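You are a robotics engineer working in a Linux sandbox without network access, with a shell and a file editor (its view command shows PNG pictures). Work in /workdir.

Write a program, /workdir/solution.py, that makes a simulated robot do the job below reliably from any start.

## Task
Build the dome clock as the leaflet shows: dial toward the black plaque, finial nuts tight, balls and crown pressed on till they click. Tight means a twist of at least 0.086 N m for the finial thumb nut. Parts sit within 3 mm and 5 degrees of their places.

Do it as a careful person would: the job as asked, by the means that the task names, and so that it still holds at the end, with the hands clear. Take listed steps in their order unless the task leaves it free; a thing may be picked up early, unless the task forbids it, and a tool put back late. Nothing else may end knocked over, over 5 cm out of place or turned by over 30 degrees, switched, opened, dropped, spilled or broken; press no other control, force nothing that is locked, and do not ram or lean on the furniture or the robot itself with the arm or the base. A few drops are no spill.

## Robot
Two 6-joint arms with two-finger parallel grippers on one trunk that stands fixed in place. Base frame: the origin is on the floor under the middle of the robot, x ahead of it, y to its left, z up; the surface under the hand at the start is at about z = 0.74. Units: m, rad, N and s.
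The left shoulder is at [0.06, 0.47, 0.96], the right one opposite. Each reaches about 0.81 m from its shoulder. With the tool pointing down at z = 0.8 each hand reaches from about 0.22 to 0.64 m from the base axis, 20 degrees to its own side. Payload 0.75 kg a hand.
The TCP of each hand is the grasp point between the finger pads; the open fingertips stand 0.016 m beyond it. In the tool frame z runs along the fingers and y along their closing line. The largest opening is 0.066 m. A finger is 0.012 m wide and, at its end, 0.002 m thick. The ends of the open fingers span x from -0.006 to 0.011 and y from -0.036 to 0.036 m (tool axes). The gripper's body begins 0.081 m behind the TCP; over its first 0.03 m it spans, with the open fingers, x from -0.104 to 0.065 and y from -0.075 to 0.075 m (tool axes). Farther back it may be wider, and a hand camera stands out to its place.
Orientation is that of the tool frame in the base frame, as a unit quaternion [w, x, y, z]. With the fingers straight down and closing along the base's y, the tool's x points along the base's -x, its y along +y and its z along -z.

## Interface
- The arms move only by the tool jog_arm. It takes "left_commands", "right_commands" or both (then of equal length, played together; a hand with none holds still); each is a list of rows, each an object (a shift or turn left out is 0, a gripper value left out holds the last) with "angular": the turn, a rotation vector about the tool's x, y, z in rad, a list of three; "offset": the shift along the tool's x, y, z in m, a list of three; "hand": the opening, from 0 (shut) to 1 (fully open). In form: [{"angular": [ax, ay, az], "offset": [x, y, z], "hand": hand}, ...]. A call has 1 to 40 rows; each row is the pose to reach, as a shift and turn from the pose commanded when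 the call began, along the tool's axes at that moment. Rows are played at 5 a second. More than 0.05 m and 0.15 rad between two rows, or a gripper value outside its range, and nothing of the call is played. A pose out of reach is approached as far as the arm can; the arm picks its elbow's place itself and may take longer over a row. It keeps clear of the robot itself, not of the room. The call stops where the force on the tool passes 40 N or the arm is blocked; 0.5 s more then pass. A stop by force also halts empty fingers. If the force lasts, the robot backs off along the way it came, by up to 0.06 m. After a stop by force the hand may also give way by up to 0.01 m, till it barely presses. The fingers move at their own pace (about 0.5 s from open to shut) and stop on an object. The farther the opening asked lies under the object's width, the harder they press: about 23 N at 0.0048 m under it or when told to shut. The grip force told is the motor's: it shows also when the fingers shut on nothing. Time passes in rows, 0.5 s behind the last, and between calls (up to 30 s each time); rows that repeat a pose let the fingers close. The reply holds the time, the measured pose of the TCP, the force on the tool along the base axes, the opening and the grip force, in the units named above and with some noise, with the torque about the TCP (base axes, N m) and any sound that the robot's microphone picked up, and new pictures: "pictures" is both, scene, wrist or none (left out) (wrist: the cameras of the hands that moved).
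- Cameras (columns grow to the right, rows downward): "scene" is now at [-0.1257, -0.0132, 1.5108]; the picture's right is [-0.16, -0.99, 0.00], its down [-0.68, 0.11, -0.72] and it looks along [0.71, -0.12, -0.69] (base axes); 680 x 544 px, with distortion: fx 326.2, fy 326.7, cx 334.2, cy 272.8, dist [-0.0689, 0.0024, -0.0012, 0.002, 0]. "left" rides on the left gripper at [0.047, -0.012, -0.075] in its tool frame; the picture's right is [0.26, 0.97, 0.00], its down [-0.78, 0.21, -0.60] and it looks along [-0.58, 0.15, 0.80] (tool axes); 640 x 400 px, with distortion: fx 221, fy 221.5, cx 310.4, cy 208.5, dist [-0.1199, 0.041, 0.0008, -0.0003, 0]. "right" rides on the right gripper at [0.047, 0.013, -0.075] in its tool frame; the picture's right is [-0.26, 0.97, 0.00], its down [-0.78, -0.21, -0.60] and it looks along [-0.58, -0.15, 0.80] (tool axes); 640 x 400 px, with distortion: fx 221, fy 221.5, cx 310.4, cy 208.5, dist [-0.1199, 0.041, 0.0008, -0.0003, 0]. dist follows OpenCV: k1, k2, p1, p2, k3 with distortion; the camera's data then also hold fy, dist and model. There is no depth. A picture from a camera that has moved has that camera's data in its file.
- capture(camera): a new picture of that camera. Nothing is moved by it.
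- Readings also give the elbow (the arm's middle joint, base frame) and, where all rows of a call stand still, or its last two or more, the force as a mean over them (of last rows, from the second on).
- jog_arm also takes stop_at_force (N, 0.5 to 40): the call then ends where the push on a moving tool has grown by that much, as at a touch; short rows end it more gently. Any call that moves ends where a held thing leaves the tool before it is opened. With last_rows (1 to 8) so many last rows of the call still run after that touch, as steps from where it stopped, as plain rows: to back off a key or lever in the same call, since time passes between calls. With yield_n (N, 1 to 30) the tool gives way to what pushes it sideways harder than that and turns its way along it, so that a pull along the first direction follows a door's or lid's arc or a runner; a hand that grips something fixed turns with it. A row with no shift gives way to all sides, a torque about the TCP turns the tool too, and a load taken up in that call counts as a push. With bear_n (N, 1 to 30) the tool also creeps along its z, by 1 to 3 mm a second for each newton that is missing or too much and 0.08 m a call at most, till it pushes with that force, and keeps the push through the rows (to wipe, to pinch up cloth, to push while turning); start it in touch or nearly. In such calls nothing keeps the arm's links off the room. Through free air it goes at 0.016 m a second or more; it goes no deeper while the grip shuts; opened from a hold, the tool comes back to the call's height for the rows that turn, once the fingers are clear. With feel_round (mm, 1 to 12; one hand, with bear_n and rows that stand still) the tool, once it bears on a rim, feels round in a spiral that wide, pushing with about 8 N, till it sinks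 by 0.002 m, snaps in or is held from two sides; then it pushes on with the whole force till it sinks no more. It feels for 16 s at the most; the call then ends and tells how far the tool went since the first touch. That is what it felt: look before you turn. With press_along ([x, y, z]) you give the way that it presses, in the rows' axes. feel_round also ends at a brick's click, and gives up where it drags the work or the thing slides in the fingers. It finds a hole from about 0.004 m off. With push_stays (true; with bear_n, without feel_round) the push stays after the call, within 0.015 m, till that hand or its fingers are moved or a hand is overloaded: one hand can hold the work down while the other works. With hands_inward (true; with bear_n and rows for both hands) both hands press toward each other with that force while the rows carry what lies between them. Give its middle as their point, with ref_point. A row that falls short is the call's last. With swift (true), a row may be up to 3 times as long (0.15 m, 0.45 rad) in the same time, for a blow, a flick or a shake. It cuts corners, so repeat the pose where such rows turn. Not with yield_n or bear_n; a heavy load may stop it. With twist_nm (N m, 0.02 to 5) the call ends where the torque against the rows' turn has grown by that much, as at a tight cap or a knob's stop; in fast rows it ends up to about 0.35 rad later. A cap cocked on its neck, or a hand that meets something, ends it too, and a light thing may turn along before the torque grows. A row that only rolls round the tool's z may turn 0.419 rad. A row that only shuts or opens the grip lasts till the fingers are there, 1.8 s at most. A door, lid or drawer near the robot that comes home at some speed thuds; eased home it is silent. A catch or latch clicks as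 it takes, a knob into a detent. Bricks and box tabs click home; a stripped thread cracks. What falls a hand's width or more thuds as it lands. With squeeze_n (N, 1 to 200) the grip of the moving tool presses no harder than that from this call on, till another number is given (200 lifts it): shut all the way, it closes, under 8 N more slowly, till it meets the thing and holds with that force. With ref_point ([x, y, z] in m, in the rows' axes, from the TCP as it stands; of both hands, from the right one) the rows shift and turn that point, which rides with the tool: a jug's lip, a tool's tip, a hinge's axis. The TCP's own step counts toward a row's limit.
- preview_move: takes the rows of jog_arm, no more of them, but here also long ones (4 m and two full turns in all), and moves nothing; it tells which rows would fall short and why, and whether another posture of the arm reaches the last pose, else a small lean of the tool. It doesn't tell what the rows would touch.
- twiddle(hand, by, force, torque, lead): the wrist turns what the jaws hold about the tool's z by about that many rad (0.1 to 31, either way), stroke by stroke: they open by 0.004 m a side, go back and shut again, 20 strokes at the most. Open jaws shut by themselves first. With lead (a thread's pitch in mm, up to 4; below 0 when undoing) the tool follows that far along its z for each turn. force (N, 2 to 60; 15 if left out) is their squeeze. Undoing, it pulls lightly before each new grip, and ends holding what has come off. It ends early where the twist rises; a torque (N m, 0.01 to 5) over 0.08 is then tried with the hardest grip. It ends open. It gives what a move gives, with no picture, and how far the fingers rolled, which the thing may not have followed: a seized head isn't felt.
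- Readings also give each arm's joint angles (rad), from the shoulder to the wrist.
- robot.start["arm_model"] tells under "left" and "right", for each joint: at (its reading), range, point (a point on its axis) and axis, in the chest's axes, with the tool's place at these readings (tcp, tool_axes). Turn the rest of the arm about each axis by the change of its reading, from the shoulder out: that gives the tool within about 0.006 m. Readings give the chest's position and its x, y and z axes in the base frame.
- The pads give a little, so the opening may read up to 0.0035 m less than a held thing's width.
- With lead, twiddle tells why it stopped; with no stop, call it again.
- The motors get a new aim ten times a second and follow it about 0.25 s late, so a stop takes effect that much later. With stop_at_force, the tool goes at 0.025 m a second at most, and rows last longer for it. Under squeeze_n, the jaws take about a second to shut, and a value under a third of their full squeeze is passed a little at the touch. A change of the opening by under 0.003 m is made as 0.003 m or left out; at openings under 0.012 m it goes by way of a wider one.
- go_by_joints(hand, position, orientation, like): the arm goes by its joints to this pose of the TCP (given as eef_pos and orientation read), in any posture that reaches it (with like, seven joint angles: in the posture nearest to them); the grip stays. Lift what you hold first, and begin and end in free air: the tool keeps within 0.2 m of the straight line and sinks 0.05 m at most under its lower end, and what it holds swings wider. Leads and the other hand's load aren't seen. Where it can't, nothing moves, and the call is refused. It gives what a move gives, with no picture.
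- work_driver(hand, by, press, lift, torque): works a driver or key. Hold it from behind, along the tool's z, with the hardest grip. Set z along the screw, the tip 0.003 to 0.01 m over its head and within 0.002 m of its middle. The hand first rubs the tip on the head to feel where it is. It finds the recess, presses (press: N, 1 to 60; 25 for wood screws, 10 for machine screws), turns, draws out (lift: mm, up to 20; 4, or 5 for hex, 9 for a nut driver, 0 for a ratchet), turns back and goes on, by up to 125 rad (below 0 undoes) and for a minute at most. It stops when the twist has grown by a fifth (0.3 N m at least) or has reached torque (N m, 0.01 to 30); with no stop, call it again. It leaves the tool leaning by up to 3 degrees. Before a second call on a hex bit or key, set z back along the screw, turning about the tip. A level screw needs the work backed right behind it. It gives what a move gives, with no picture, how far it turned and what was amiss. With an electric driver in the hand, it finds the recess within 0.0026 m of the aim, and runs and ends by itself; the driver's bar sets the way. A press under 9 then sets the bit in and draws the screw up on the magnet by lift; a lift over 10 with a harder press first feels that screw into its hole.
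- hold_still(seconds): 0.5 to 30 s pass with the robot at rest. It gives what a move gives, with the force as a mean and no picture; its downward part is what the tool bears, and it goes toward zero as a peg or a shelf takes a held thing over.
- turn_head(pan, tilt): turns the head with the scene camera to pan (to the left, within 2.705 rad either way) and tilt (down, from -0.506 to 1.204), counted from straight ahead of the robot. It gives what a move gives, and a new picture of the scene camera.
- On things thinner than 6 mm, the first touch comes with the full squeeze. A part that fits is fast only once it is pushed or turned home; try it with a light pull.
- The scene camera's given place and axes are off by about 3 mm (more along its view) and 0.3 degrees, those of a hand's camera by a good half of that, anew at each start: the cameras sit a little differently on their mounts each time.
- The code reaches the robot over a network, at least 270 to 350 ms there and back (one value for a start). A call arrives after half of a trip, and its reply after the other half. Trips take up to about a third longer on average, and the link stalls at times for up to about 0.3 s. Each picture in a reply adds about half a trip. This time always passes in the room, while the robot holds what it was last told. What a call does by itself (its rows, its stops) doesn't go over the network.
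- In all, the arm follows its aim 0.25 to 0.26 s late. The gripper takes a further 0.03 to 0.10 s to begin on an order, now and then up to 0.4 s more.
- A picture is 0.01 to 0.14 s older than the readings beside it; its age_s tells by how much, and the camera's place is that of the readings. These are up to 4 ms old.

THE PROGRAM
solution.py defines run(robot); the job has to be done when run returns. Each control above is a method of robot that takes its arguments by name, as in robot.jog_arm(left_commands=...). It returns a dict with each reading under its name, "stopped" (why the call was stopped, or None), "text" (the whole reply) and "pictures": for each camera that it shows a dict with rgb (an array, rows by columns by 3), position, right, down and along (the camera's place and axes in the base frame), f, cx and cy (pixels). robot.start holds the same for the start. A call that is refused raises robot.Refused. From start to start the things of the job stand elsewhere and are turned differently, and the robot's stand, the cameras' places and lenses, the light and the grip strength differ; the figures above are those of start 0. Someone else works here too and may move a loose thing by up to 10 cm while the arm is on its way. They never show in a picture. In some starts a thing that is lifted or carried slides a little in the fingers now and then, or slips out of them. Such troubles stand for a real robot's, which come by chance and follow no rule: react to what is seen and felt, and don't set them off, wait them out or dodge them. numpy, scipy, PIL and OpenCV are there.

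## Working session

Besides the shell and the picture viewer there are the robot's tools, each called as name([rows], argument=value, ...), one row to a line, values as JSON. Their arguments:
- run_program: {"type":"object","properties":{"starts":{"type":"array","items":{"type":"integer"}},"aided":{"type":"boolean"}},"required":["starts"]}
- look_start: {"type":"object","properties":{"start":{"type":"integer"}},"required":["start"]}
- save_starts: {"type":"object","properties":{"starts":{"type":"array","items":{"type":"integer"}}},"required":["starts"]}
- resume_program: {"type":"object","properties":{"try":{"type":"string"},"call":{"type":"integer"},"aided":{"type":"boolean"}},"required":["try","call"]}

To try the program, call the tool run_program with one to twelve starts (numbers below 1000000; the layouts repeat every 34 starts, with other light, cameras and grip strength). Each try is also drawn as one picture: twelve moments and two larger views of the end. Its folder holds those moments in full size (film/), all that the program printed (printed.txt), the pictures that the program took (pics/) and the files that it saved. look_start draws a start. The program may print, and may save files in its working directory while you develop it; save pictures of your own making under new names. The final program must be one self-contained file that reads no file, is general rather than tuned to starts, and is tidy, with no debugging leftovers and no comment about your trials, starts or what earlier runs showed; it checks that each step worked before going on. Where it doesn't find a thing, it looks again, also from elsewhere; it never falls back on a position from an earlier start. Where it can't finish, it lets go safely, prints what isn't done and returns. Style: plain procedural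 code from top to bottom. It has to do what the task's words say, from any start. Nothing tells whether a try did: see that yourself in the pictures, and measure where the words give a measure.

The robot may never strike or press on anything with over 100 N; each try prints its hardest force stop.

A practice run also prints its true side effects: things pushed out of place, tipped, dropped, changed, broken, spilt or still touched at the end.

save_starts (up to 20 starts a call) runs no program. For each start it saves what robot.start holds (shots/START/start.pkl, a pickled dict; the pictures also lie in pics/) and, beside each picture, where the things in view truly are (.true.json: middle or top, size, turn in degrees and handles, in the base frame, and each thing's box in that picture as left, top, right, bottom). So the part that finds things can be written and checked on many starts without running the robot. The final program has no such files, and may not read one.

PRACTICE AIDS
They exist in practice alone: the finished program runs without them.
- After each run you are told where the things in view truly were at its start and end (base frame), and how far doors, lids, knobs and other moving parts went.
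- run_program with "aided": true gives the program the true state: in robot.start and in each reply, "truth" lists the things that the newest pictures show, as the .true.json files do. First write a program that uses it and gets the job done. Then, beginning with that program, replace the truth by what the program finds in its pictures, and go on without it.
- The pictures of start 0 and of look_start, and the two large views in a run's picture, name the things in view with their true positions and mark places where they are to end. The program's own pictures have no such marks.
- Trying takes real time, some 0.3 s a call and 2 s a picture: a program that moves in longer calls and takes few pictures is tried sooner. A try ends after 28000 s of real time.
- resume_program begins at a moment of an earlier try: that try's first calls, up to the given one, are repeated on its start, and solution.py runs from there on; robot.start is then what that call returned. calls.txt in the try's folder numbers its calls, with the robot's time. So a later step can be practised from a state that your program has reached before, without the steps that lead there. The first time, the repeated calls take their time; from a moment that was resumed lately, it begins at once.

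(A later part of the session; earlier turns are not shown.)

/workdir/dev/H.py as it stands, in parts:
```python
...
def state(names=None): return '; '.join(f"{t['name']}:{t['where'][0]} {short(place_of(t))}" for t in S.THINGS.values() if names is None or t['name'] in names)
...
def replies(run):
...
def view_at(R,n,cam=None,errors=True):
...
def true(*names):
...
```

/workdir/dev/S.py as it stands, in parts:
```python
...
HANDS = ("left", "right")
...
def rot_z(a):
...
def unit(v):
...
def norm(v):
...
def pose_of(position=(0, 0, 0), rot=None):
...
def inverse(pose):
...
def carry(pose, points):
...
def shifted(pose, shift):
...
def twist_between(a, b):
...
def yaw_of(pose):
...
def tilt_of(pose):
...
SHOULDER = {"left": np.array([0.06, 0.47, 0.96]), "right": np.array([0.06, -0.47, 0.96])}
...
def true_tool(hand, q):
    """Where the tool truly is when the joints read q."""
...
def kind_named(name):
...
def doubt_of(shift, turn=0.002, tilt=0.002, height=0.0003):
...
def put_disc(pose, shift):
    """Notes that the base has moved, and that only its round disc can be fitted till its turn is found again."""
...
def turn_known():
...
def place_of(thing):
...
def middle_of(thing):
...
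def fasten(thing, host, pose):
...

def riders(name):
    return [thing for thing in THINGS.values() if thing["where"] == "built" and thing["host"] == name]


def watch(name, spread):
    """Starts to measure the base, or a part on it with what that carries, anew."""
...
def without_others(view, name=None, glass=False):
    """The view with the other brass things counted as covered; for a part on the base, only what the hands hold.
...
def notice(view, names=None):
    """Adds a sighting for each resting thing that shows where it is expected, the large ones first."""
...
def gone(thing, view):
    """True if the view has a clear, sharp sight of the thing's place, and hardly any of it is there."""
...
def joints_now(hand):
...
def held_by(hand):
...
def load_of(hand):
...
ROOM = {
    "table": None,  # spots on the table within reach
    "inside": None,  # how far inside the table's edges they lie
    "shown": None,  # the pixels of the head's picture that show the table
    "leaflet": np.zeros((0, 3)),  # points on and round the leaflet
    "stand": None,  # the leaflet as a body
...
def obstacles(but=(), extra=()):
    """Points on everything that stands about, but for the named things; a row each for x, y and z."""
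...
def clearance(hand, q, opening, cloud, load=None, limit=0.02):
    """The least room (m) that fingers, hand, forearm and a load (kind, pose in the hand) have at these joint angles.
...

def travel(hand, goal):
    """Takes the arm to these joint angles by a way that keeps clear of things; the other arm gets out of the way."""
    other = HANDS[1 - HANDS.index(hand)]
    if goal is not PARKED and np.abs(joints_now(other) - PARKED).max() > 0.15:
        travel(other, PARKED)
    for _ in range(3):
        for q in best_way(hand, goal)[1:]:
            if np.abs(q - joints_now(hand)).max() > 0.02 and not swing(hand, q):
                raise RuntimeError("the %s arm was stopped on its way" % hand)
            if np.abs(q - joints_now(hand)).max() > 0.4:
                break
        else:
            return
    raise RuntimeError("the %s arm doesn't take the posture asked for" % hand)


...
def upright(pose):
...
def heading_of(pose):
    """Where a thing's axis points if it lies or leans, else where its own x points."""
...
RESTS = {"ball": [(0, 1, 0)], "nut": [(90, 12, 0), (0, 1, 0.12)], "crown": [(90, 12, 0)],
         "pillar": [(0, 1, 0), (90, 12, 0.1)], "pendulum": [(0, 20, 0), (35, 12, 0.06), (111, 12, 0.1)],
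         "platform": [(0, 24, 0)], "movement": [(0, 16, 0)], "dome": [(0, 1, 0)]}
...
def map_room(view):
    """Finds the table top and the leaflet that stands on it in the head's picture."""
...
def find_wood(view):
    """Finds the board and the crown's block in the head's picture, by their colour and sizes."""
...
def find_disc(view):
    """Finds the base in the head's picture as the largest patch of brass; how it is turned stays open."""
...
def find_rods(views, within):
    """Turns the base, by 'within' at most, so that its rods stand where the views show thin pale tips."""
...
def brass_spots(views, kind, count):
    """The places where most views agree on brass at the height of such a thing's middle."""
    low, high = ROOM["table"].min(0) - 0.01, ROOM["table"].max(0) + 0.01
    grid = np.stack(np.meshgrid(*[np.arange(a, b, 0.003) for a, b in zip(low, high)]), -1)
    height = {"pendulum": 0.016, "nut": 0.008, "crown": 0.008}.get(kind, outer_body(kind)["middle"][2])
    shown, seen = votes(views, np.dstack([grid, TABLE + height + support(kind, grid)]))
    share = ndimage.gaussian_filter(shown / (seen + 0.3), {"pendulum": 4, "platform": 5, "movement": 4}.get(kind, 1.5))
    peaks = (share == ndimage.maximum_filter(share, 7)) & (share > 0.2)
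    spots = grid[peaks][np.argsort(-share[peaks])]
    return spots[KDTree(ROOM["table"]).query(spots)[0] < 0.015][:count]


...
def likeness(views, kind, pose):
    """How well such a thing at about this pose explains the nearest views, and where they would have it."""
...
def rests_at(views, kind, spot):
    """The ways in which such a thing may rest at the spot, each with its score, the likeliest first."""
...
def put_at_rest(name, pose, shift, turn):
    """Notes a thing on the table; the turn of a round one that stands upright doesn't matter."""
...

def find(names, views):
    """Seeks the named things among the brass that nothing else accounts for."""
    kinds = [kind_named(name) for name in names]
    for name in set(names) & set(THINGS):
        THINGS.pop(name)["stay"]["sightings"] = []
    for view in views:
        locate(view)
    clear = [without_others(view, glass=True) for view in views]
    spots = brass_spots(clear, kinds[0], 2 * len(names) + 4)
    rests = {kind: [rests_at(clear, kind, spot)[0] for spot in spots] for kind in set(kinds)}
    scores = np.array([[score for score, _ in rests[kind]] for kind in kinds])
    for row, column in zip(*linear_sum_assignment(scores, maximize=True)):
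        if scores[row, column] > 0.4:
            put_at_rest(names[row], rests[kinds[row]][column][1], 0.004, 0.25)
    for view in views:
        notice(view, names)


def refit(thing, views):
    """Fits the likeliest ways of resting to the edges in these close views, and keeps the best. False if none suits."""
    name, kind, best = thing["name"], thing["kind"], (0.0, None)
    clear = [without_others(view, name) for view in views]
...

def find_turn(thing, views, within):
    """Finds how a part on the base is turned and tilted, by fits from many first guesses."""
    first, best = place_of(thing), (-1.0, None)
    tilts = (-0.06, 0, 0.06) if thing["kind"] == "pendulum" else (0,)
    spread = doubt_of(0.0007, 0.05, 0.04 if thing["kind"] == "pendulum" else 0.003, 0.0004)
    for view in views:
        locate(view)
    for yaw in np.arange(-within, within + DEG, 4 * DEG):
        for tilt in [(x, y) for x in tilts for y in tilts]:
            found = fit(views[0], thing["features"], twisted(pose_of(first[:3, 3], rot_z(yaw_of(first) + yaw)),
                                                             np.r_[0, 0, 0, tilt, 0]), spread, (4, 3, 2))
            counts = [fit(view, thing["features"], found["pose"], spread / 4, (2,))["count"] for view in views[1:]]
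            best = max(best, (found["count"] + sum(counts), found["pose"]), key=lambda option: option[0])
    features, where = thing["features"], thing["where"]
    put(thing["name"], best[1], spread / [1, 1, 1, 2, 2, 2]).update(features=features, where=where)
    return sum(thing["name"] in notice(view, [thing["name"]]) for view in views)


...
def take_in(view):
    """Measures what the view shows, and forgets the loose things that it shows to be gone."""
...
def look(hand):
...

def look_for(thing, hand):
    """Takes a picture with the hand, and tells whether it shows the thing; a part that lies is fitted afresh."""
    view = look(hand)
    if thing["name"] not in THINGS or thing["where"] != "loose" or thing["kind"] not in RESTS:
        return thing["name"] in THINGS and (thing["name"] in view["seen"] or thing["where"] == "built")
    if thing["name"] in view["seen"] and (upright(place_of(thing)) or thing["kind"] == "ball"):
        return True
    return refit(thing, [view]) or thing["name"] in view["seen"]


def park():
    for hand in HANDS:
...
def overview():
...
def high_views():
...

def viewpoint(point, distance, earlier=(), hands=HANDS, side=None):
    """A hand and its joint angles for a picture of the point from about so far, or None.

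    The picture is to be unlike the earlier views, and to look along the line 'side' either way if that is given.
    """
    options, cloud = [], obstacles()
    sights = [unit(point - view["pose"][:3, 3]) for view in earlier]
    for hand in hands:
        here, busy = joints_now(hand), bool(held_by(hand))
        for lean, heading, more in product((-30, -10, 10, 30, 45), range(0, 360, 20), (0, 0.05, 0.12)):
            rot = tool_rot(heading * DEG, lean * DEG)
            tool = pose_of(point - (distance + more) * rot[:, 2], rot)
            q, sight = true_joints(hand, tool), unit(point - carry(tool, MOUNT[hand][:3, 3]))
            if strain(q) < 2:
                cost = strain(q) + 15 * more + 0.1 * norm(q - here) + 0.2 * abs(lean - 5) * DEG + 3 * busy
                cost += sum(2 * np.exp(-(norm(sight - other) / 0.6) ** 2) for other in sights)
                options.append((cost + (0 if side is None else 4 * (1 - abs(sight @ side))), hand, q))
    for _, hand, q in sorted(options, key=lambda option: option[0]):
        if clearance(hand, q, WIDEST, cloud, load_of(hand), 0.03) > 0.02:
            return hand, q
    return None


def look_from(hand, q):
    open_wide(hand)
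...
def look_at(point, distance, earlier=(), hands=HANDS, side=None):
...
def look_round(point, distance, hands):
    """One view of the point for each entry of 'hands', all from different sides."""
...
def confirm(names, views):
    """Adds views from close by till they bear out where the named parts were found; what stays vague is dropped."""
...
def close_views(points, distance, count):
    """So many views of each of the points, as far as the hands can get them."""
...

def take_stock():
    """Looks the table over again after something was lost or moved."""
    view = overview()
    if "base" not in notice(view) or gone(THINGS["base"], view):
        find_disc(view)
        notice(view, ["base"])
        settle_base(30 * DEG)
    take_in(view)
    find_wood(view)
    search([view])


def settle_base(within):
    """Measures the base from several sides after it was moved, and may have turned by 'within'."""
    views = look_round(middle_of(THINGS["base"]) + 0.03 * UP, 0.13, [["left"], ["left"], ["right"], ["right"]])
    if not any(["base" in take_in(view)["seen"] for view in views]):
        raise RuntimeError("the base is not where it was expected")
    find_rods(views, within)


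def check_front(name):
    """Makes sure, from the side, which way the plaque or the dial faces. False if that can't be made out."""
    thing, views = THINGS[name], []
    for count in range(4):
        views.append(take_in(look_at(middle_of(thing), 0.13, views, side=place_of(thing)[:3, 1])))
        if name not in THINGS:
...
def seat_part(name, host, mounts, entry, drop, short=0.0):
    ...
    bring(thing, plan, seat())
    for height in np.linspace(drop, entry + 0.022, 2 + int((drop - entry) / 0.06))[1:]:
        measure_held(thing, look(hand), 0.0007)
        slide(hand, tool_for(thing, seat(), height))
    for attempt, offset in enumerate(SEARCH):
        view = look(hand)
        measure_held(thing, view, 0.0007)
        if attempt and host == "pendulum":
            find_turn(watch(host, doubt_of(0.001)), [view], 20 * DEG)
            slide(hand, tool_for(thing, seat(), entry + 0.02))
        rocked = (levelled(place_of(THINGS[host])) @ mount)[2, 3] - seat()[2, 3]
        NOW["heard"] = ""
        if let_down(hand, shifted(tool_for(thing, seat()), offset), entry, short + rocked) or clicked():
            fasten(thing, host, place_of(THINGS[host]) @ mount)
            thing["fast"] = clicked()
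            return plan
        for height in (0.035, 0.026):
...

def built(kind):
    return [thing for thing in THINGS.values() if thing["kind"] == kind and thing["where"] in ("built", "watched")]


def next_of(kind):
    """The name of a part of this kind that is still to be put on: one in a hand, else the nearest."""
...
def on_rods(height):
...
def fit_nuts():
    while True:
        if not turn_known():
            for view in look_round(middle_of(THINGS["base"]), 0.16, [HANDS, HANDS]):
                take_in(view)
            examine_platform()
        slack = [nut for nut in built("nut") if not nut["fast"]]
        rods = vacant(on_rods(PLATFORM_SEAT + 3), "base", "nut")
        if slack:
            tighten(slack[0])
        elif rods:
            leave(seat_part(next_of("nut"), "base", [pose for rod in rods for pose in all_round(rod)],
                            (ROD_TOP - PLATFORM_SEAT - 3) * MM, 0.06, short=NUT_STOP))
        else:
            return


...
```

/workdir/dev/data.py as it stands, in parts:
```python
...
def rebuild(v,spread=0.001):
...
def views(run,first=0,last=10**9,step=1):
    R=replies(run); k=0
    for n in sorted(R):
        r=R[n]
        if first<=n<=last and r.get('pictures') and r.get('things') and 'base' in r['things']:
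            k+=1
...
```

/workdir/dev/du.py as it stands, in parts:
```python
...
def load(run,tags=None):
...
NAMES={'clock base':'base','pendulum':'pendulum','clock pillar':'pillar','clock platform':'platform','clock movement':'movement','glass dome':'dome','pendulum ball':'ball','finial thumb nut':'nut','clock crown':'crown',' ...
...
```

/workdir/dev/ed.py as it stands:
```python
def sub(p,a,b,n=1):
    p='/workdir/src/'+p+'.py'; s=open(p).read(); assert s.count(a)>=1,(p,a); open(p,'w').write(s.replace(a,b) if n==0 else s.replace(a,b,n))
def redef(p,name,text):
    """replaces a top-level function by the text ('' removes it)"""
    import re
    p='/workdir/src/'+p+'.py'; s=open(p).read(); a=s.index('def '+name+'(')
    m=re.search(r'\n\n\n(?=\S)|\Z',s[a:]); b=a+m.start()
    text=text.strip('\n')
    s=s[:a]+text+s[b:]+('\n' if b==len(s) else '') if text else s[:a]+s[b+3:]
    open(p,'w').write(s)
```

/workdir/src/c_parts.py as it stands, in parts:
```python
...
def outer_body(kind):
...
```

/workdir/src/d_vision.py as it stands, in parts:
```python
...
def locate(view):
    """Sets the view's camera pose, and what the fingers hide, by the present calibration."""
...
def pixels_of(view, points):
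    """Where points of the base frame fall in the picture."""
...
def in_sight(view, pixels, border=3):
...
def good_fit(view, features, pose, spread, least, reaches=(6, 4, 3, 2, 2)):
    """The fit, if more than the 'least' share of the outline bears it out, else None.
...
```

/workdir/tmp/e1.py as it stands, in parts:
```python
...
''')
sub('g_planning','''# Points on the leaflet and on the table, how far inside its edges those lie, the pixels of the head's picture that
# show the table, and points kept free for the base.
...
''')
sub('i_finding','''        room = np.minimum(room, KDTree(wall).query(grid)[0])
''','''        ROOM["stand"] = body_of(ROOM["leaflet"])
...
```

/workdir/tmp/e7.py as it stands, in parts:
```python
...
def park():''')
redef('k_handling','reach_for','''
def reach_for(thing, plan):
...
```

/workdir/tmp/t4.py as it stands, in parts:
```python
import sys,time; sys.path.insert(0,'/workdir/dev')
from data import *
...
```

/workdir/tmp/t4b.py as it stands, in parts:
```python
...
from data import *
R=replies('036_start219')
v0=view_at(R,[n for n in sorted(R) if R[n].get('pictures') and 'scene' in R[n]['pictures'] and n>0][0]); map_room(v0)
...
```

View /workdir/tmp/v.png

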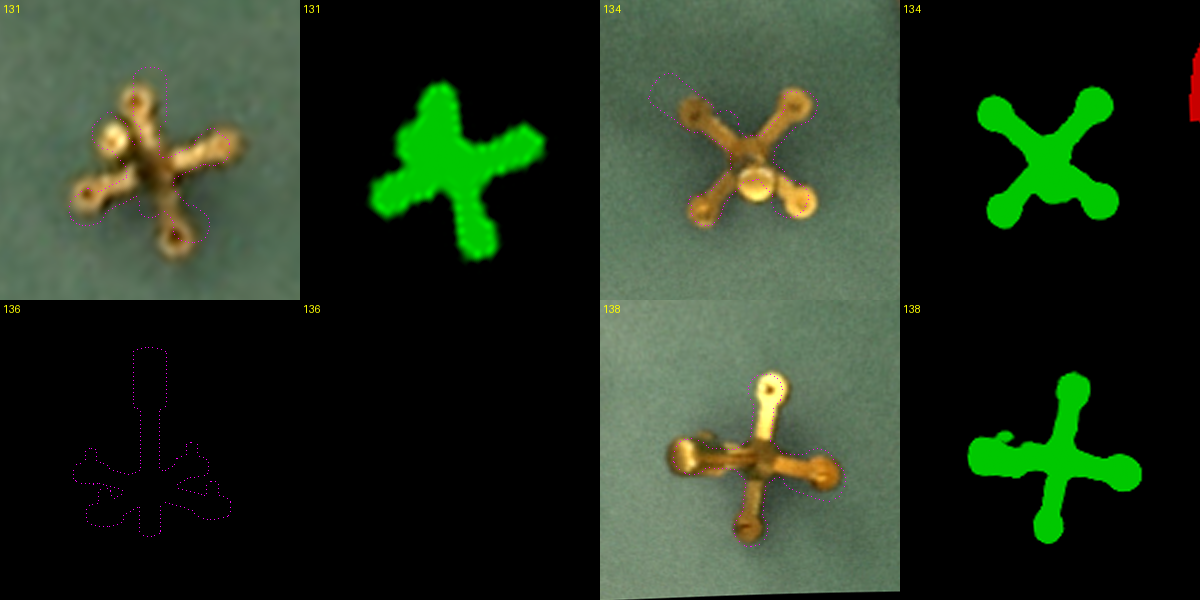

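```bash
cd /workdir; python - <<'E'
import sys; sys.path.insert(0,'/workdir/dev')
from ed import *
sub('i_finding','(35, 12, 0.06), (111, 12, 0.1)]','(35, 30, 0.05), (111, 24, 0.1)]')
sub('i_finding','"pendulum": [(0, 20, 0)','"pendulum": [(0, 32, 0)')
sub('i_finding','(90, 12, 0.1)]','(90, 18, 0.1)]')
E
python tmp/t4.py
```

```text
[131, 134, 136, 138, 141]
1 pendulum:l [335.  502.6 742.1]y-172.9t35.0 0.7381734848022461
2  0.731788158416748Traceback (most recent call last):
  File "/workdir/tmp/t4.py", line 11, in <module>
    t=time.time(); print(v['n'],'pendulum' in notice(v),refit(THINGS['pendulum'],[v]),state(['pendulum']),time.time()-t)
                                                              ~~~~~~^^^^^^^^^^^^
KeyError: 'pendulum'
```

```bash
cd /workdir; cat > tmp/t4c.py <<'E'
import sys,time; sys.path.insert(0,'/workdir/dev')
from data import *
R=replies('036_start219')
v0=view_at(R,[n for n in sorted(R) if R[n].get('pictures') and 'scene' in R[n]['pictures'] and n>0][0]); map_room(v0)
vs=list(views('036_start219',130,142))
rebuild(vs[1]); del THINGS['pendulum']
for v in vs: locate(v)
c=[without_others(v,glass=True) for v in vs[:2]]
sp=brass_spots(c,'pendulum',6); print(sp)
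for s in sp[:2]:
  for cc in (c,c[1:]):
    o=rests_at(cc,'pendulum',s); print([(round(float(s),2),round(tilt_of(p)/DEG),round(heading_of(p)/DEG)) for s,p in o[:6]])
print(state())
E
python tmp/t4c.py
```

```text
[[ 0.6   0.76]
 [ 0.55  0.76]
 [ 0.49  0.76]
 [ 0.42 -0.65]
 [ 0.33  0.5 ]
 [ 0.52 -0.65]]
[(0.24, 35, -96), (0.24, 35, -84), (0.22, 0, 56), (0.22, 35, -72), (0.22, 0, 68), (0.22, 0, 45)]
[(0.0, 0, 0), (0.0, 0, 11), (0.0, 0, 23), (0.0, 0, 34), (0.0, 0, 45), (0.0, 0, 56)]
[(0.25, 35, -96), (0.25, 35, -84), (0.24, 0, 68), (0.22, 111, 90), (0.21, 0, 79), (0.21, 0, 56)]
[(0.0, 0, 0), (0.0, 0, 11), (0.0, 0, 23), (0.0, 0, 34), (0.0, 0, 45), (0.0, 0, 56)]
base:l [298.6  -8.9 740.3]y-91.6t0.2; board:l [476.4 341.2 740.2]y-74.1t0.0; block:l [ 308.1 -239.1  740.1]y179.8t0.0; dome:l [ 426.1 -219.8  739.7]y0.0t0.0; pillar 1:l [452.6 422.7 747.9]y0.0t0.0; pillar 2:l [468.2 368.8 747.8]y0.0t0.0; platform:l [517.9 404.8 759.6]y105.2t0.0; movement:l [370.2 115.9 740. ]y43.4t0.1; ball 1:l [283.  255.1 740. ]y0.0t0.0; ball 2:l [305.6 180.3 740.1]y0.0t0.0; ball 3:l [461.9 285.8 748. ]y0.0t0.0; ball 4:l [416.9 276.1 748. ]y0.0t0.0; nut 1:l [238.1 134.7 747.9]y76.2t90.0; nut 2:l [524.3 110.1 747.7]y66.3t90.0; crown:l [ 429.8 -357.   748.5]y-132.1t90.0
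```

```bash
cd /workdir; python - <<'E'
import sys; sys.path.insert(0,'/workdir/dev')
from ed import *
sub('i_finding','''    return spots[KDTree(ROOM["table"]).query(spots)[0] < 0.015][:count]''','''    return spots[KDTree(ROOM["table"][ROOM["inside"] > 0.025]).query(spots)[0] < 0.01][:count]''')
E
python tmp/t4c.py | head -12; python - <<'E'
import sys; sys.path.insert(0,'/workdir/dev')
from H import *
import json
P=[]
for s in range(34):
    for f in glob.glob(f'/workdir/shots/{s}/pics/*.true.json'):
        d=json.load(open(f)); d=d if isinstance(d,list) else d.get('things',d)
        P+=[t['centre'][:2] for t in d if t['name'] in NAMES]
P=np.unique(np.array(P),axis=0); print(P.min(0),P.max(0), np.min([np.linalg.norm(P-SHOULDER[h][:2],axis=1) for h in HANDS],axis=0).max())
R=replies('036_start219')
v0=view_at(R,[n for n in sorted(R) if R[n].get('pictures') and 'scene' in R[n]['pictures'] and n>0][0]); map_room(v0); print(ROOM['table'].min(0),ROOM['table'].max(0))
E
```

```text
[[0.33 0.5 ]
 [0.54 0.3 ]
 [0.52 0.29]
 [0.39 0.33]]
[(0.79, 35, -168), (0.58, 35, -156), (0.57, 35, 96), (0.54, 0, 11), (0.54, 35, -60), (0.52, 35, -72)]
[(0.79, 35, -168), (0.62, 35, 96), (0.57, 0, 11), (0.57, 35, -156), (0.55, 35, -60), (0.54, 35, -72)]
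[(0.14, 0, 56), (0.12, 0, 68), (0.11, 0, 11), (0.1, 0, 45), (0.1, 35, 168), (0.1, 0, 34)]
[(0.0, 0, 0), (0.0, 0, 11), (0.0, 0, 23), (0.0, 0, 34), (0.0, 0, 45), (0.0, 0, 56)]
base:l [298.6  -8.9 740.3]y-91.6t0.2; board:l [476.4 341.2 740.2]y-74.1t0.0; block:l [ 308.1 -239.1  740.1]y179.8t0.0; dome:l [ 426.1 -219.8  739.7]y0.0t0.0; pillar 1:l [452.6 422.7 747.9]y0.0t0.0; pillar 2:l [468.2 368.8 747.8]y0.0t0.0; platform:l [517.9 404.8 759.6]y105.2t0.0; movement:l [370.2 115.9 740. ]y43.4t0.1; ball 1:l [283.  255.1 740. ]y0.0t0.0; ball 2:l [305.6 180.3 740.1]y0.0t0.0; ball 3:l [461.9 285.8 748. ]y0.0t0.0; ball 4:l [416.9 276.1 748. ]y0.0t0.0; nut 1:l [238.1 134.7 747.9]y76.2t90.0; nut 2:l [524.3 110.1 747.7]y66.3t90.0; crown:l [ 429.8 -357.   748.5]y-132.1t90.0
[ 0.21 -0.46] [0.71 0.64] 0.7184100500410611
[ 0.2  -0.64] [0.84 0.75]
```

```bash
cd /workdir; python - <<'E'
import sys; sys.path.insert(0,'/workdir/dev')
from ed import *
sub('i_finding','2 * len(names) + 4)','2 * len(names) + 6)')
E
python tmp/t4.py
```

```text
[131, 134, 136, 138, 141]
1 pendulum:l [335.  502.6 742.1]y-172.9t35.0 0.45082688331604004
2 pendulum:l [339.6 503.  742.2]y-171.1t35.0 0.9375522136688232
136 False False pendulum:l [334.3 506.9 742.2]y-168.4t35.0 0.12250399589538574
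 heading -168.46607238562112 [0.32 0.5  0.77]
138 True True pendulum:l [335.2 507.1 742.2]y-168.0t35.0 0.36136460304260254
 heading -168.08625515294088 [0.32 0.5  0.77]
141 True True pendulum:l [335.3 506.9 742.1]y-167.8t35.0 0.3464653491973877
 heading -167.86201626992866 [0.32 0.5  0.77]
036_start210 140 pendulum True True [ 0.8 -0.3  0.   0.  -0.  -0.1] 0.4s
036_start210 143 pendulum True True [ 0.9  0.1  0.1  0.  -0.  -0.1] 0.4s
036_start210 180 pillar 2 True True [-0.1 -0.6  0.   0.  -0.  -0. ] 0.2s
036_start210 183 pillar 2 False False [0. 0. 0. 0. 0. 0.] 0.2s
036_start210 191 pillar 2 True True [-0.4 -0.6 -0.   0.  -0.  -0. ] 0.2s
036_start210 299 pillar 1 True True [ 0.8 -0.1  0.  -0.   0.  -0. ] 0.2s
036_start210 430 pillar 2 True True [-0.1 -1.7  0.1  0.   0.   0. ] 0.2s
036_start210 433 pillar 1 True True [-0.7 -1.6  0.  -0.   0.  -0. ] 0.2s
036_start210 433 pillar 2 True True [-1.2 -1.5 -0.  -0.  -0.  -0. ] 0.2s
036_start210 465 pillar 1 True True [-1.1 -2.   0.1 -0.   0.   0. ] 0.2s
036_start210 468 pillar 1 True True [-0.5 -2.9  0.  -0.  -0.   0. ] 0.2s
036_start215 146 pendulum True True [ 0.5  0.1 -0.1  0.   0.   0.2] 0.5s
036_start215 149 pendulum True True [ 0.5 -0.2  0.  -0.1 -0.1  0.1] 0.5s
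036_start215 443 pillar 1 True True [ 0.  0.  0.  0.  0. -0.] 0.2s
036_start215 446 pillar 1 True True [ 0.2  0.   0.  -0.  -0.  -0. ] 0.2s
036_start215 446 pillar 2 True True [-0.7 -0.   0.1  0.   0.  -0. ] 0.2s
036_start215 479 pillar 2 True True [ 0.3 -0.2  0.  -0.   0.   0. ] 0.2s
036_start215 482 pillar 2 True True [ 0.5 -0.3  0.1 -0.  -0.   0. ] 0.2s
036_start216 160 pendulum True True [ 0.1 -0.5 -0.  -0.   0.  -0.5] 0.4s
036_start216 163 pendulum True True [ 0.2 -0.1 -0.  -0.   0.  -0.4] 0.4s
036_start216 320 pillar 1 False False [0. 0. 0. 0. 0. 0.] 0.2s
036_start216 477 pillar 2 True True [ 0.5  0.1  0.2 -0.   0.1  0. ] 0.3s
036_start216 480 pillar 1 True True [ 0.1 -0.   0.1 -0.   0.  -0. ] 0.2s
036_start216 480 pillar 2 True True [-0.2  0.1  0.  -0.  -0.  -0. ] 0.3s
036_start216 512 pillar 1 False False [0. 0. 0. 0. 0. 0.] 0.2s
036_start216 515 pillar 1 True True [ 0.1 -0.  -0.   0.   0.   0. ] 0.2s
```

```bash
cd /workdir; grep -n "examine(" src/*.py | cut -c1-120; grep -ah -B1 "^> leave" runs/03[56]*/log.txt | grep -a "let_down True" | awk '{print $0}' | sed 's/.*miss//' | grep "short 5.0" | tr '\n' ';'; cat > tmp/t5.py <<'E'
import sys,time; sys.path.insert(0,'/workdir/dev')
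from data import *
from collections import defaultdict
D=defaultdict(list)
def share(v,kind,p):
    f=fit(v,[(outer_body(kind),'any')],p,doubt_of(0.001,0.002,0.01,0.001),(3,2,2)); return f['share']
for run in ('036_start210','036_start215','036_start216','036_start218','036_start211'):
  for v in views(run,150,1000):
    if v['camera']=='scene' or any(w in HANDS for k,w,p in v['things'].values()): continue
    T=v['things']
    if v['tag']=='the balls' and T['pendulum'][1]=='watched':
        if norm(carry(inverse(v['tool'])@T['pendulum'][2],[0,0,.03])-[0,0,.075])>0.02: continue
        B=[p for k,w,p in T.values() if k=='ball' and w=='built']
        for pin in PINS:
            p=T['pendulum'][2]@pin; D['ball',any(gap(p,b)<.01 for b in B)].append(share(v,'ball',p))
    if v['tag']=='the nuts':
        for rod in on_rods(101):
            p=T['base'][2]@rod
            if not in_sight(v,pixels_of(v,p[:3,3])) or norm(p[:3,3]-v['pose'][:3,3])>0.2: continue
            on=any(k=='nut' and w=='built' and gap(p,q)<.01 for k,w,q in T.values())
            D['nut',on].append(max(share(v,'nut',p),share(v,'nut',shifted(p,.005*UP))))
for k,x in sorted(D.items()): print(k,len(x),np.round(np.percentile(x,[0,10,25,50,75,90,100]),2))
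E
python tmp/t5.py
```

```text
src/j_looking.py:211:def examine(name, within, hands=HANDS):
src/l_steps.py:173:    examine("pendulum", 8 * DEG)
src/l_steps.py:183:                    examine("pendulum", 44 * DEG)
src/l_steps.py:194:            examine("pendulum", 44 * DEG)
src/l_steps.py:212:        examine("pendulum", 20 * DEG)
src/l_steps.py:328:    pose = place_of(examine("platform", 32 * DEG))
src/l_steps.py:338:        platform = examine("platform", 4 * DEG)
src/l_steps.py:342:    examine("movement", 4 * DEG)
 [-1.2  2.2 -4. ] short 5.0 q3 1.57; [-1.8 -0.3 -4.3] short 5.0 q3 1.51; [-0.4 -0.2 -5.1] short 5.0 q3 1.56; [ 0.3 -1.  -5. ] short 5.0 q3 1.57; [-0.6 -0.1 -4.5] short 5.0 q3 1.52; [ 0.6  0.3 -5.3] short 5.0 q3 1.47; [ 1.3  1.3 -7.3] short 5.0 q3 1.61;('ball', False) 72 [0.11 0.2  0.3  0.4  0.47 0.54 0.75]
('ball', True) 120 [0.26 0.46 0.56 0.75 0.87 0.95 1.  ]
('nut', False) 33 [0.22 0.24 0.26 0.33 0.42 0.44 0.46]
('nut', True) 61 [0.12 0.22 0.48 0.81 0.92 0.94 0.99]
```

```bash
cd /workdir; python dev/lg.py 036_start215 606 646 T | cut -c1-130
```

```text
 606 j1 R [289.9 -26.7 903.4] F[-0.7, 1.2, 1.2] T[-0.04, 0.05, -0.04] w28.1 pic < notice board base movement crown
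 607 j2 R [290.1 -26.3 886.5] F[-0.2, 0.6, 1.3] T[-0.06, 0.04, -0.01] w28.1
 608 j3 R [289.7 -27.1 877.2] F[0.6, 0.7, 1.6] T[-0.02, 0.01, -0.02] w28.1
 609 j3 R [289.6 -27.6 870.2] F[-0.2, 0.6, 1.4] T[-0.06, 0.03, -0.05] w28.1
 610 j2 R [289.7 -27.2 865. ] F[0.0, 1.0, 1.2] T[-0.05, 0.06, -0.01] w28.1 < lower True miss [0.1 0.4 2.1]
 611 j2 R [290.4 -27.6 864.1] F[0.6, 1.3, 8.7] T[-0.12, 0.05, 0.01] w14.7
 612 j2 R [290.4 -27.7 864.1] F[1.0, 1.6, 6.7] T[-0.03, -0.07, -0.06] w14.7
 613 j4 R [291.4 -28.9 864. ] F[0.1, -0.3, 4.7] T[-0.02, -0.07, 0.1] w14.7 {'twist_nm': 0.2}
 614 j4 R [290.4 -30. 863.9] F[-0.1, -0.7, 8.7] T[-0.09, 0.14, 0.06] w14.7 {'twist_nm': 0.2}
 615 j2 R [290.2 -30.3 862.3] F[0.9, 3.0, 0.3] T[0.0, -0.03, -0.03] w25.8
 616 j13 R [289.9 -32. 862. ] F[0.7, -0.1, 0.4] T[-0.06, -0.04, 0.0] w25.8
 617 j2 R [289.2 -30.3 861.8] F[0.5, 1.5, -0.2] T[-0.04, 0.0, -0.01] w25.8
 618 j2 R [288.6 -29.3 860.4] F[1.8, 4.1, 0.4] T[0.0, 0.01, -0.03] w25.8
 619 j2 R [289.1 -29.5 860.4] F[1.4, 4.0, -0.8] T[0.02, 0.03, 0.04] w25.8
 620 j2 R [288.8 -29.4 859.7] F[3.3, 5.4, -1.1] T[-0.01, 0.02, -0.02] w25.8
 621 j2 R [288.8 -29.6 859.7] F[2.6, 6.1, -0.2] T[0.02, 0.04, -0.01] w14.5
 622 j2 R [288.8 -29.7 859.7] F[1.8, 4.4, 0.1] T[0.04, -0.1, 0.0] w14.5
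 623 j4 R [287.4 -29.5 859.6] F[0.8, 3.3, -0.2] T[0.05, -0.09, 0.06] w14.0 {'twist_nm': 0.2}
 624 j4 R [289.1 -30.6 859.4] F[2.0, 1.2, 0.4] T[0.08, -0.13, 0.04] w13.8 {'twist_nm': 0.2}
 625 j4 R [290.6 -33. 859.3] F[0.7, -1.3, -0.5] T[0.03, -0.14, 0.09] w13.8 {'twist_nm': 0.2}
 626 j4 R [288.4 -34.5 859. ] F[-1.5, -2.8, 1.4] T[0.07, -0.1, 0.02] w13.8 {'twist_nm': 0.2}
 627 j2 R [288.3 -35.1 858.3] F[1.0, 3.2, 0.0] T[-0.02, 0.04, 0.01] w26.0
 628 j13 R [289. -36.5 858.4] F[1.5, 1.9, -0.5] T[0.0, 0.0, -0.06] w26.0
 629 j2 R [290.2 -34.1 858. ] F[2.4, 2.2, -0.3] T[-0.08, -0.07, -0.02] w26.2
 630 j2 R [288. -30.8 858.1] F[2.0, 4.4, -0.8] T[-0.05, 0.01, 0.01] w26.0
 631 j2 R [287.8 -30.9 858.2] F[3.7, 6.5, -0.9] T[-0.03, 0.02, -0.01] w26.0
 632 j2 R [287.7 -30.9 858.3] F[1.0, 3.6, -0.9] T[0.02, 0.0, 0.03] w26.0
 633 j2 R [288.1 -32.1 858.2] F[2.2, 3.7, 0.1] T[-0.03, 0.01, 0.02] w15.0
 634 j2 R [288.1 -32.3 858.3] F[1.2, 4.0, -0.5] T[-0.15, -0.09, -0.01] w15.0
 635 j4 R [288.2 -33. 858.2] F[0.5, 1.0, 0.6] T[0.13, -0.1, 0.05] w14.7 {'twist_nm': 0.2}
 636 j4 R [287.1 -32.9 858.1] F[-0.6, 1.3, 1.2] T[-0.08, -0.12, 0.08] w15.0 {'twist_nm': 0.2}
 637 j4 R [287. -32.3 858.1] F[1.6, 3.7, 0.9] T[-0.05, -0.05, 0.06] w14.7 {'twist_nm': 0.2}
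 638 j4 R [287.6 -32. 858.1] F[0.4, 2.1, -0.5] T[0.12, -0.08, 0.07] w14.7 {'twist_nm': 0.2}
 639 j2 R [287.2 -32.3 858. ] F[1.7, 2.8, 2.3] T[-0.01, 0.02, -0.07] w25.8
 640 j13 R [296.6 -40.8 856.6] F[2.5, -4.1, -0.3] T[0.0, -0.01, -0.06] w25.1
 641 j2 R [296.4 -40.3 855.6] F[3.3, -0.3, 0.0] T[-0.14, -0.06, -0.03] w25.1
 642 j2 R [294.9 -37.4 856.6] F[3.4, 1.2, -0.9] T[-0.06, 0.0, -0.02] w25.3
 643 j2 R [294.5 -37.5 856.2] F[4.7, 2.8, -1.6] T[-0.1, -0.04, -0.09] w25.3
 644 j2 R [294.5 -37.7 856.1] F[4.5, 2.9, -0.7] T[-0.05, -0.01, -0.02] w25.3
 645 j2 R [288.5 -34.5 856.7] F[2.3, 3.4, -0.9] T[-0.03, -0.05, -0.05] w0.0
!! 645 At the nuts: the fingers have lost the nut.
> stand_back
 646 j2 R [288.4 -34.6 856.2] F[0.9, 2.1, 1.1] T[0.0, 0.01, 0.01] w0.0
```

```bash
cd /workdir; cat > tmp/e2.py <<'E'
import sys; sys.path.insert(0,'/workdir/dev')
from ed import *
# finding
redef('i_finding','find','''
def find(names, views):
    """Seeks the named things among the brass that nothing else accounts for, and that no other kind explains better."""
    kinds = [kind_named(name) for name in names]
    rivals = {kind_named(name) for group in GROUPS if names[0] in group for name in group}
    for name in set(names) & set(THINGS):
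        THINGS.pop(name)["stay"]["sightings"] = []
    for view in views:
        locate(view)
    clear = [without_others(view, glass=True) for view in views]
    spots = brass_spots(clear, kinds[0], 2 * len(names) + 6)
    rests = {kind: [rests_at(clear, kind, spot)[0] for spot in spots] for kind in rivals}
    scores = {kind: np.array([score for score, _ in rests[kind]]) for kind in rivals}
    best = np.max(list(scores.values()), axis=0)
    table = np.array([scores[kind] - 2 * np.maximum(best - scores[kind] - 0.12, 0) for kind in kinds])
    for row, column in zip(*linear_sum_assignment(table, maximize=True)):
        if table[row, column] > 0.4:
            put_at_rest(names[row], rests[kinds[row]][column][1], 0.004, 0.25)
    for view in views:
        notice(view, names)
''')
redef('i_finding','refit','''
def refit(thing, view):
    """Fits the likeliest ways of resting to the edges in a close view, and keeps the best. False if none suits."""
    name, kind, was, best = thing["name"], thing["kind"], place_of(thing), (0.0, None)
    clear = without_others(view, name)
    for bonus, pose in [(0.1, was)] + [(0.0, pose) for _, pose in rests_at([clear], kind, middle_of(thing)[:2])[:6]]:
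        spread = doubt_of(0.002, 0.2 if KINDS[kind]["turns"] or not upright(pose) else 0.002)
        pose = fit(clear, thing["features"], pose, spread, (8, 6, 4, 3, 2))["pose"]
        found = good_fit(clear, thing["features"], pose, spread / 3, 0.45, (3, 2))
        score = (found["share"] if found else 0.2) + likeness([clear], kind, pose)[0] + bonus
        best = max(best, (score, pose), key=lambda option: option[0])
    if best[0] < 0.9:
        return False
    if np.abs(twist_between(was, best[1])[3:]).max() > 0.05 or gap(was, best[1]) > 0.002:
        thing["stay"]["sightings"] = []
        put_at_rest(name, best[1], 0.002, 0.05)
    elif name in view["seen"]:
        return True
    return bool(notice(view, [name]))
''')
# looking
redef('j_looking','look_for','''
def look_for(thing, hand):
    """Takes a picture with the hand, and tells whether it shows the thing; one that may have toppled is fitted afresh."""
    view = look(hand)
    seen = thing["name"] in view["seen"]
    if thing["name"] not in THINGS or thing["where"] != "loose" or thing["kind"] not in RESTS:
        return thing["name"] in THINGS and (seen or thing["where"] == "built")
    if seen and thing["kind"] in ("ball", "platform", "movement", "dome"):
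        return True
    return refit(thing, view) or seen
''')
sub('j_looking','''                options.append((cost + (0 if side is None else 4 * (1 - abs(sight @ side))), hand, q))
    for _, hand, q in sorted(options, key=lambda option: option[0]):
        if clearance(hand, q, WIDEST, cloud, load_of(hand), 0.03) > 0.02:
            return hand, q
    return None
''','''                options.append((cost + (0 if side is None else 4 * (1 - abs(sight @ side))), hand, q))
    best = (np.inf, None)
    for cost, hand, q in sorted(options, key=lambda option: option[0]):
        if cost < best[0] and clearance(hand, q, WIDEST, cloud, load_of(hand), 0.03) > 0.02:
            eye = carry(true_tool(hand, q), MOUNT[hand][:3, 3])
            best = min(best, (cost + 3 * blocked(point, eye, cloud), (hand, q)), key=lambda option: option[0])
    return best[1]
''')
sub('j_looking','''def viewpoint(''','''def blocked(point, eye, cloud):
    """True if something stands between the eye and the point's neighbourhood."""
    line, cloud = unit(eye - point), cloud.T - point
    along = cloud @ line
    near = (along > 0.07) & (along < norm(eye - point))
    return bool((np.linalg.norm(cloud[near] - along[near, None] * line, axis=1) < 0.012).any())


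def viewpoint(''')
redef('j_looking','search','''
def blind_spots(views):
    """A few places in the midst of those parts of the table that the views hide or show too coarsely."""
    spots, sharpness, chosen = np.c_[ROOM["table"], np.full(len(ROOM["table"]), TABLE + 0.008)], 0, []
    for view in views:
        clear = without_others(view, glass=True)
        pixel = np.linalg.norm(spots - view["pose"][:3, 3], axis=1) / view["focal"][0]
        sharpness += in_sight(clear, pixels_of(clear, spots)) * (0.004 / pixel) ** 2
    free = KDTree(obstacles()[:2].T).query(spots[:, :2], distance_upper_bound=0.02)[0] > 0.008
    spots = spots[(sharpness < 1) & free & (ROOM["inside"] > 0.025)]
    while len(spots) > 3 and len(chosen) < 4:
        chosen.append(spots[KDTree(spots).query_ball_point(spots, 0.08, return_length=True).argmax()])
        spots = spots[np.linalg.norm(spots - chosen[-1], axis=1) > 0.1]
    return chosen


def more_views(stage, views):
    """Further views in the search for the missing parts, ever farther afield."""
    if stage == 0:
        return []
    if stage == 1:
        return close_views([carry(LOST[name], outer_body(kind_named(name))["middle"])
                            for names in missing() for name in names if name in LOST], 0.17, 3)
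    if stage == 2:
        return close_views(blind_spots(views), 0.15, 2)
    if stage == 3:
        return [take_in(view) for view in high_views()]
    return close_views([[x, y, TABLE] for x in (0.28, 0.55) for y in (-0.45, -0.15, 0.15, 0.45)], 0.2, 1)


def search(views):
    """Finds the missing parts: in these views, else round where they were last, else anywhere on the table."""
    for stage in range(5):
        count = len(views)
        views += more_views(stage, views)
        sought = missing() if stage == 0 or len(views) > count else []
        for names in sought:
            find(names, views)
        for names in sought:
            confirm(names, views)
        if ["movement"] in sought and "movement" in THINGS:
            check_front("movement")
        if not missing():
            return
''')
redef('j_looking','take_stock','''
def take_stock():
    """Looks the table over again after something was lost or moved."""
    view = overview()
    if "base" not in notice(view) or gone(THINGS["base"], view):
        find_disc(view)
        notice(view, ["base"])
    take_in(view)
    find_wood(view)
    if not turn_known():
        settle_base(45 * DEG)
    search([view])
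''')
redef('j_looking','settle_base','''
def settle_base(within):
    """Measures the base from several sides. It may have turned by 'within', which its rods show, or the platform on them."""
    put_disc(place_of(THINGS["base"]), 0.006)
    hands = sorted((hand for hand in HANDS if not held_by(hand)), key=parked)
    views = look_round(middle_of(THINGS["base"]) + 0.03 * UP, 0.13, [[hand] for hand in hands for _ in range(2)])
    if not any(["base" in take_in(view)["seen"] for view in views]):
        raise RuntimeError("the base is not where it was expected")
    if built("platform"):
        examine_platform(within)
    else:
        find_rods(views, within)
''')
redef('j_looking','examine','''
def examine(name, within):
    """Measures a part on the base from two sides, or more at need; it may have turned by 'within'."""
    was, views = place_of(watch("base", doubt_of(0.002, 0.03))), []
    thing = watch(name, doubt_of(0.001))
    pose = place_of(thing)
    for count in range(4):
        views.append(look_at(carry(pose, thing["features"][0][0]["middle"]), 0.075, views))
        notice(views[-1], ["base"])
        slid = (place_of(THINGS["base"])[:3, 3] - was[:3, 3]) * [1, 1, 0]
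        if count and find_turn(thing, shifted(pose, slid), views, within) >= 2:
            return thing
    raise RuntimeError("the %s doesn't show on the base as it should" % name)


def examine_platform(within):
    """The platform shows how the base stands, also once the nuts hide the rods."""
    platform, base = THINGS["platform"], THINGS["base"]
    if platform["where"] == "built":
        platform["turn"] = yaw_of(platform["mount"])
    pose = place_of(examine("platform", within))
    put("base", pose_of(place_of(base)[:3, 3], rot_z(yaw_of(pose) - platform["turn"])), doubt_of(0.001, 0.01))
    fasten(platform, "base", pose)


def sits(thing, heights=(0.0,)):
    """True if a close view shows the small part where it was put on the clock, or one of these heights above that."""
    views, features = [], [(outer_body(thing["kind"]), "any")]
    for _ in range(3):
        views.append(look_at(middle_of(thing), 0.07, views))
        poses = [shifted(place_of(thing), height * UP) for height in heights]
        if any(fit(views[-1], features, pose, doubt_of(0.001, 0.002, 0.01, 0.001), (3, 2, 2))["share"] > 0.6 for pose in poses):
            return True
    return False
''')
redef('l_steps','examine_platform','')
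redef('l_steps','built','')
sub('e_world','''def riders(name):''','''def built(kind):
    return [thing for thing in THINGS.values() if thing["kind"] == kind and thing["where"] in ("built", "watched")]


def riders(name):''')
sub('i_finding','''def find_turn(thing, views, within):
    """Finds how a part on the base is turned and tilted, by fits from many first guesses."""
    first, best = place_of(thing), (-1.0, None)
''','''def find_turn(thing, first, views, within):
    """Finds how a part on the base is turned and tilted, by fits from many guesses round the first."""
    best = (-1.0, None)
''')
sub('k_handling','find_turn(watch(host, doubt_of(0.001)), [view], 20 * DEG)','find_turn(watch(host, doubt_of(0.001)), place_of(THINGS[host]), [view], 20 * DEG)')
sub('g_planning','''def travel(hand, goal):''','''def parked(hand):
    return np.abs(joints_now(hand) - PARKED).max() < 0.15


def travel(hand, goal):''')
sub('g_planning','''np.abs(joints_now(other) - PARKED).max() > 0.15:''','''not parked(other):''')
E
python tmp/e2.py; grep -n "PARKED" src/*.py
```

```text
src/g_planning.py:15:PARKED = np.array([0.1, -0.75, 2.0, 0.0, 1.75, 0.0])
src/g_planning.py:149:    return np.abs(joints_now(hand) - PARKED).max() < 0.15
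src/g_planning.py:155:    if goal is not PARKED and not parked(other):
src/g_planning.py:156:        travel(other, PARKED)
src/j_looking.py:37:        travel(hand, PARKED)
src/m_run.py:11:        if np.abs(joints_now(hand) - PARKED).max() > 0.15:
```

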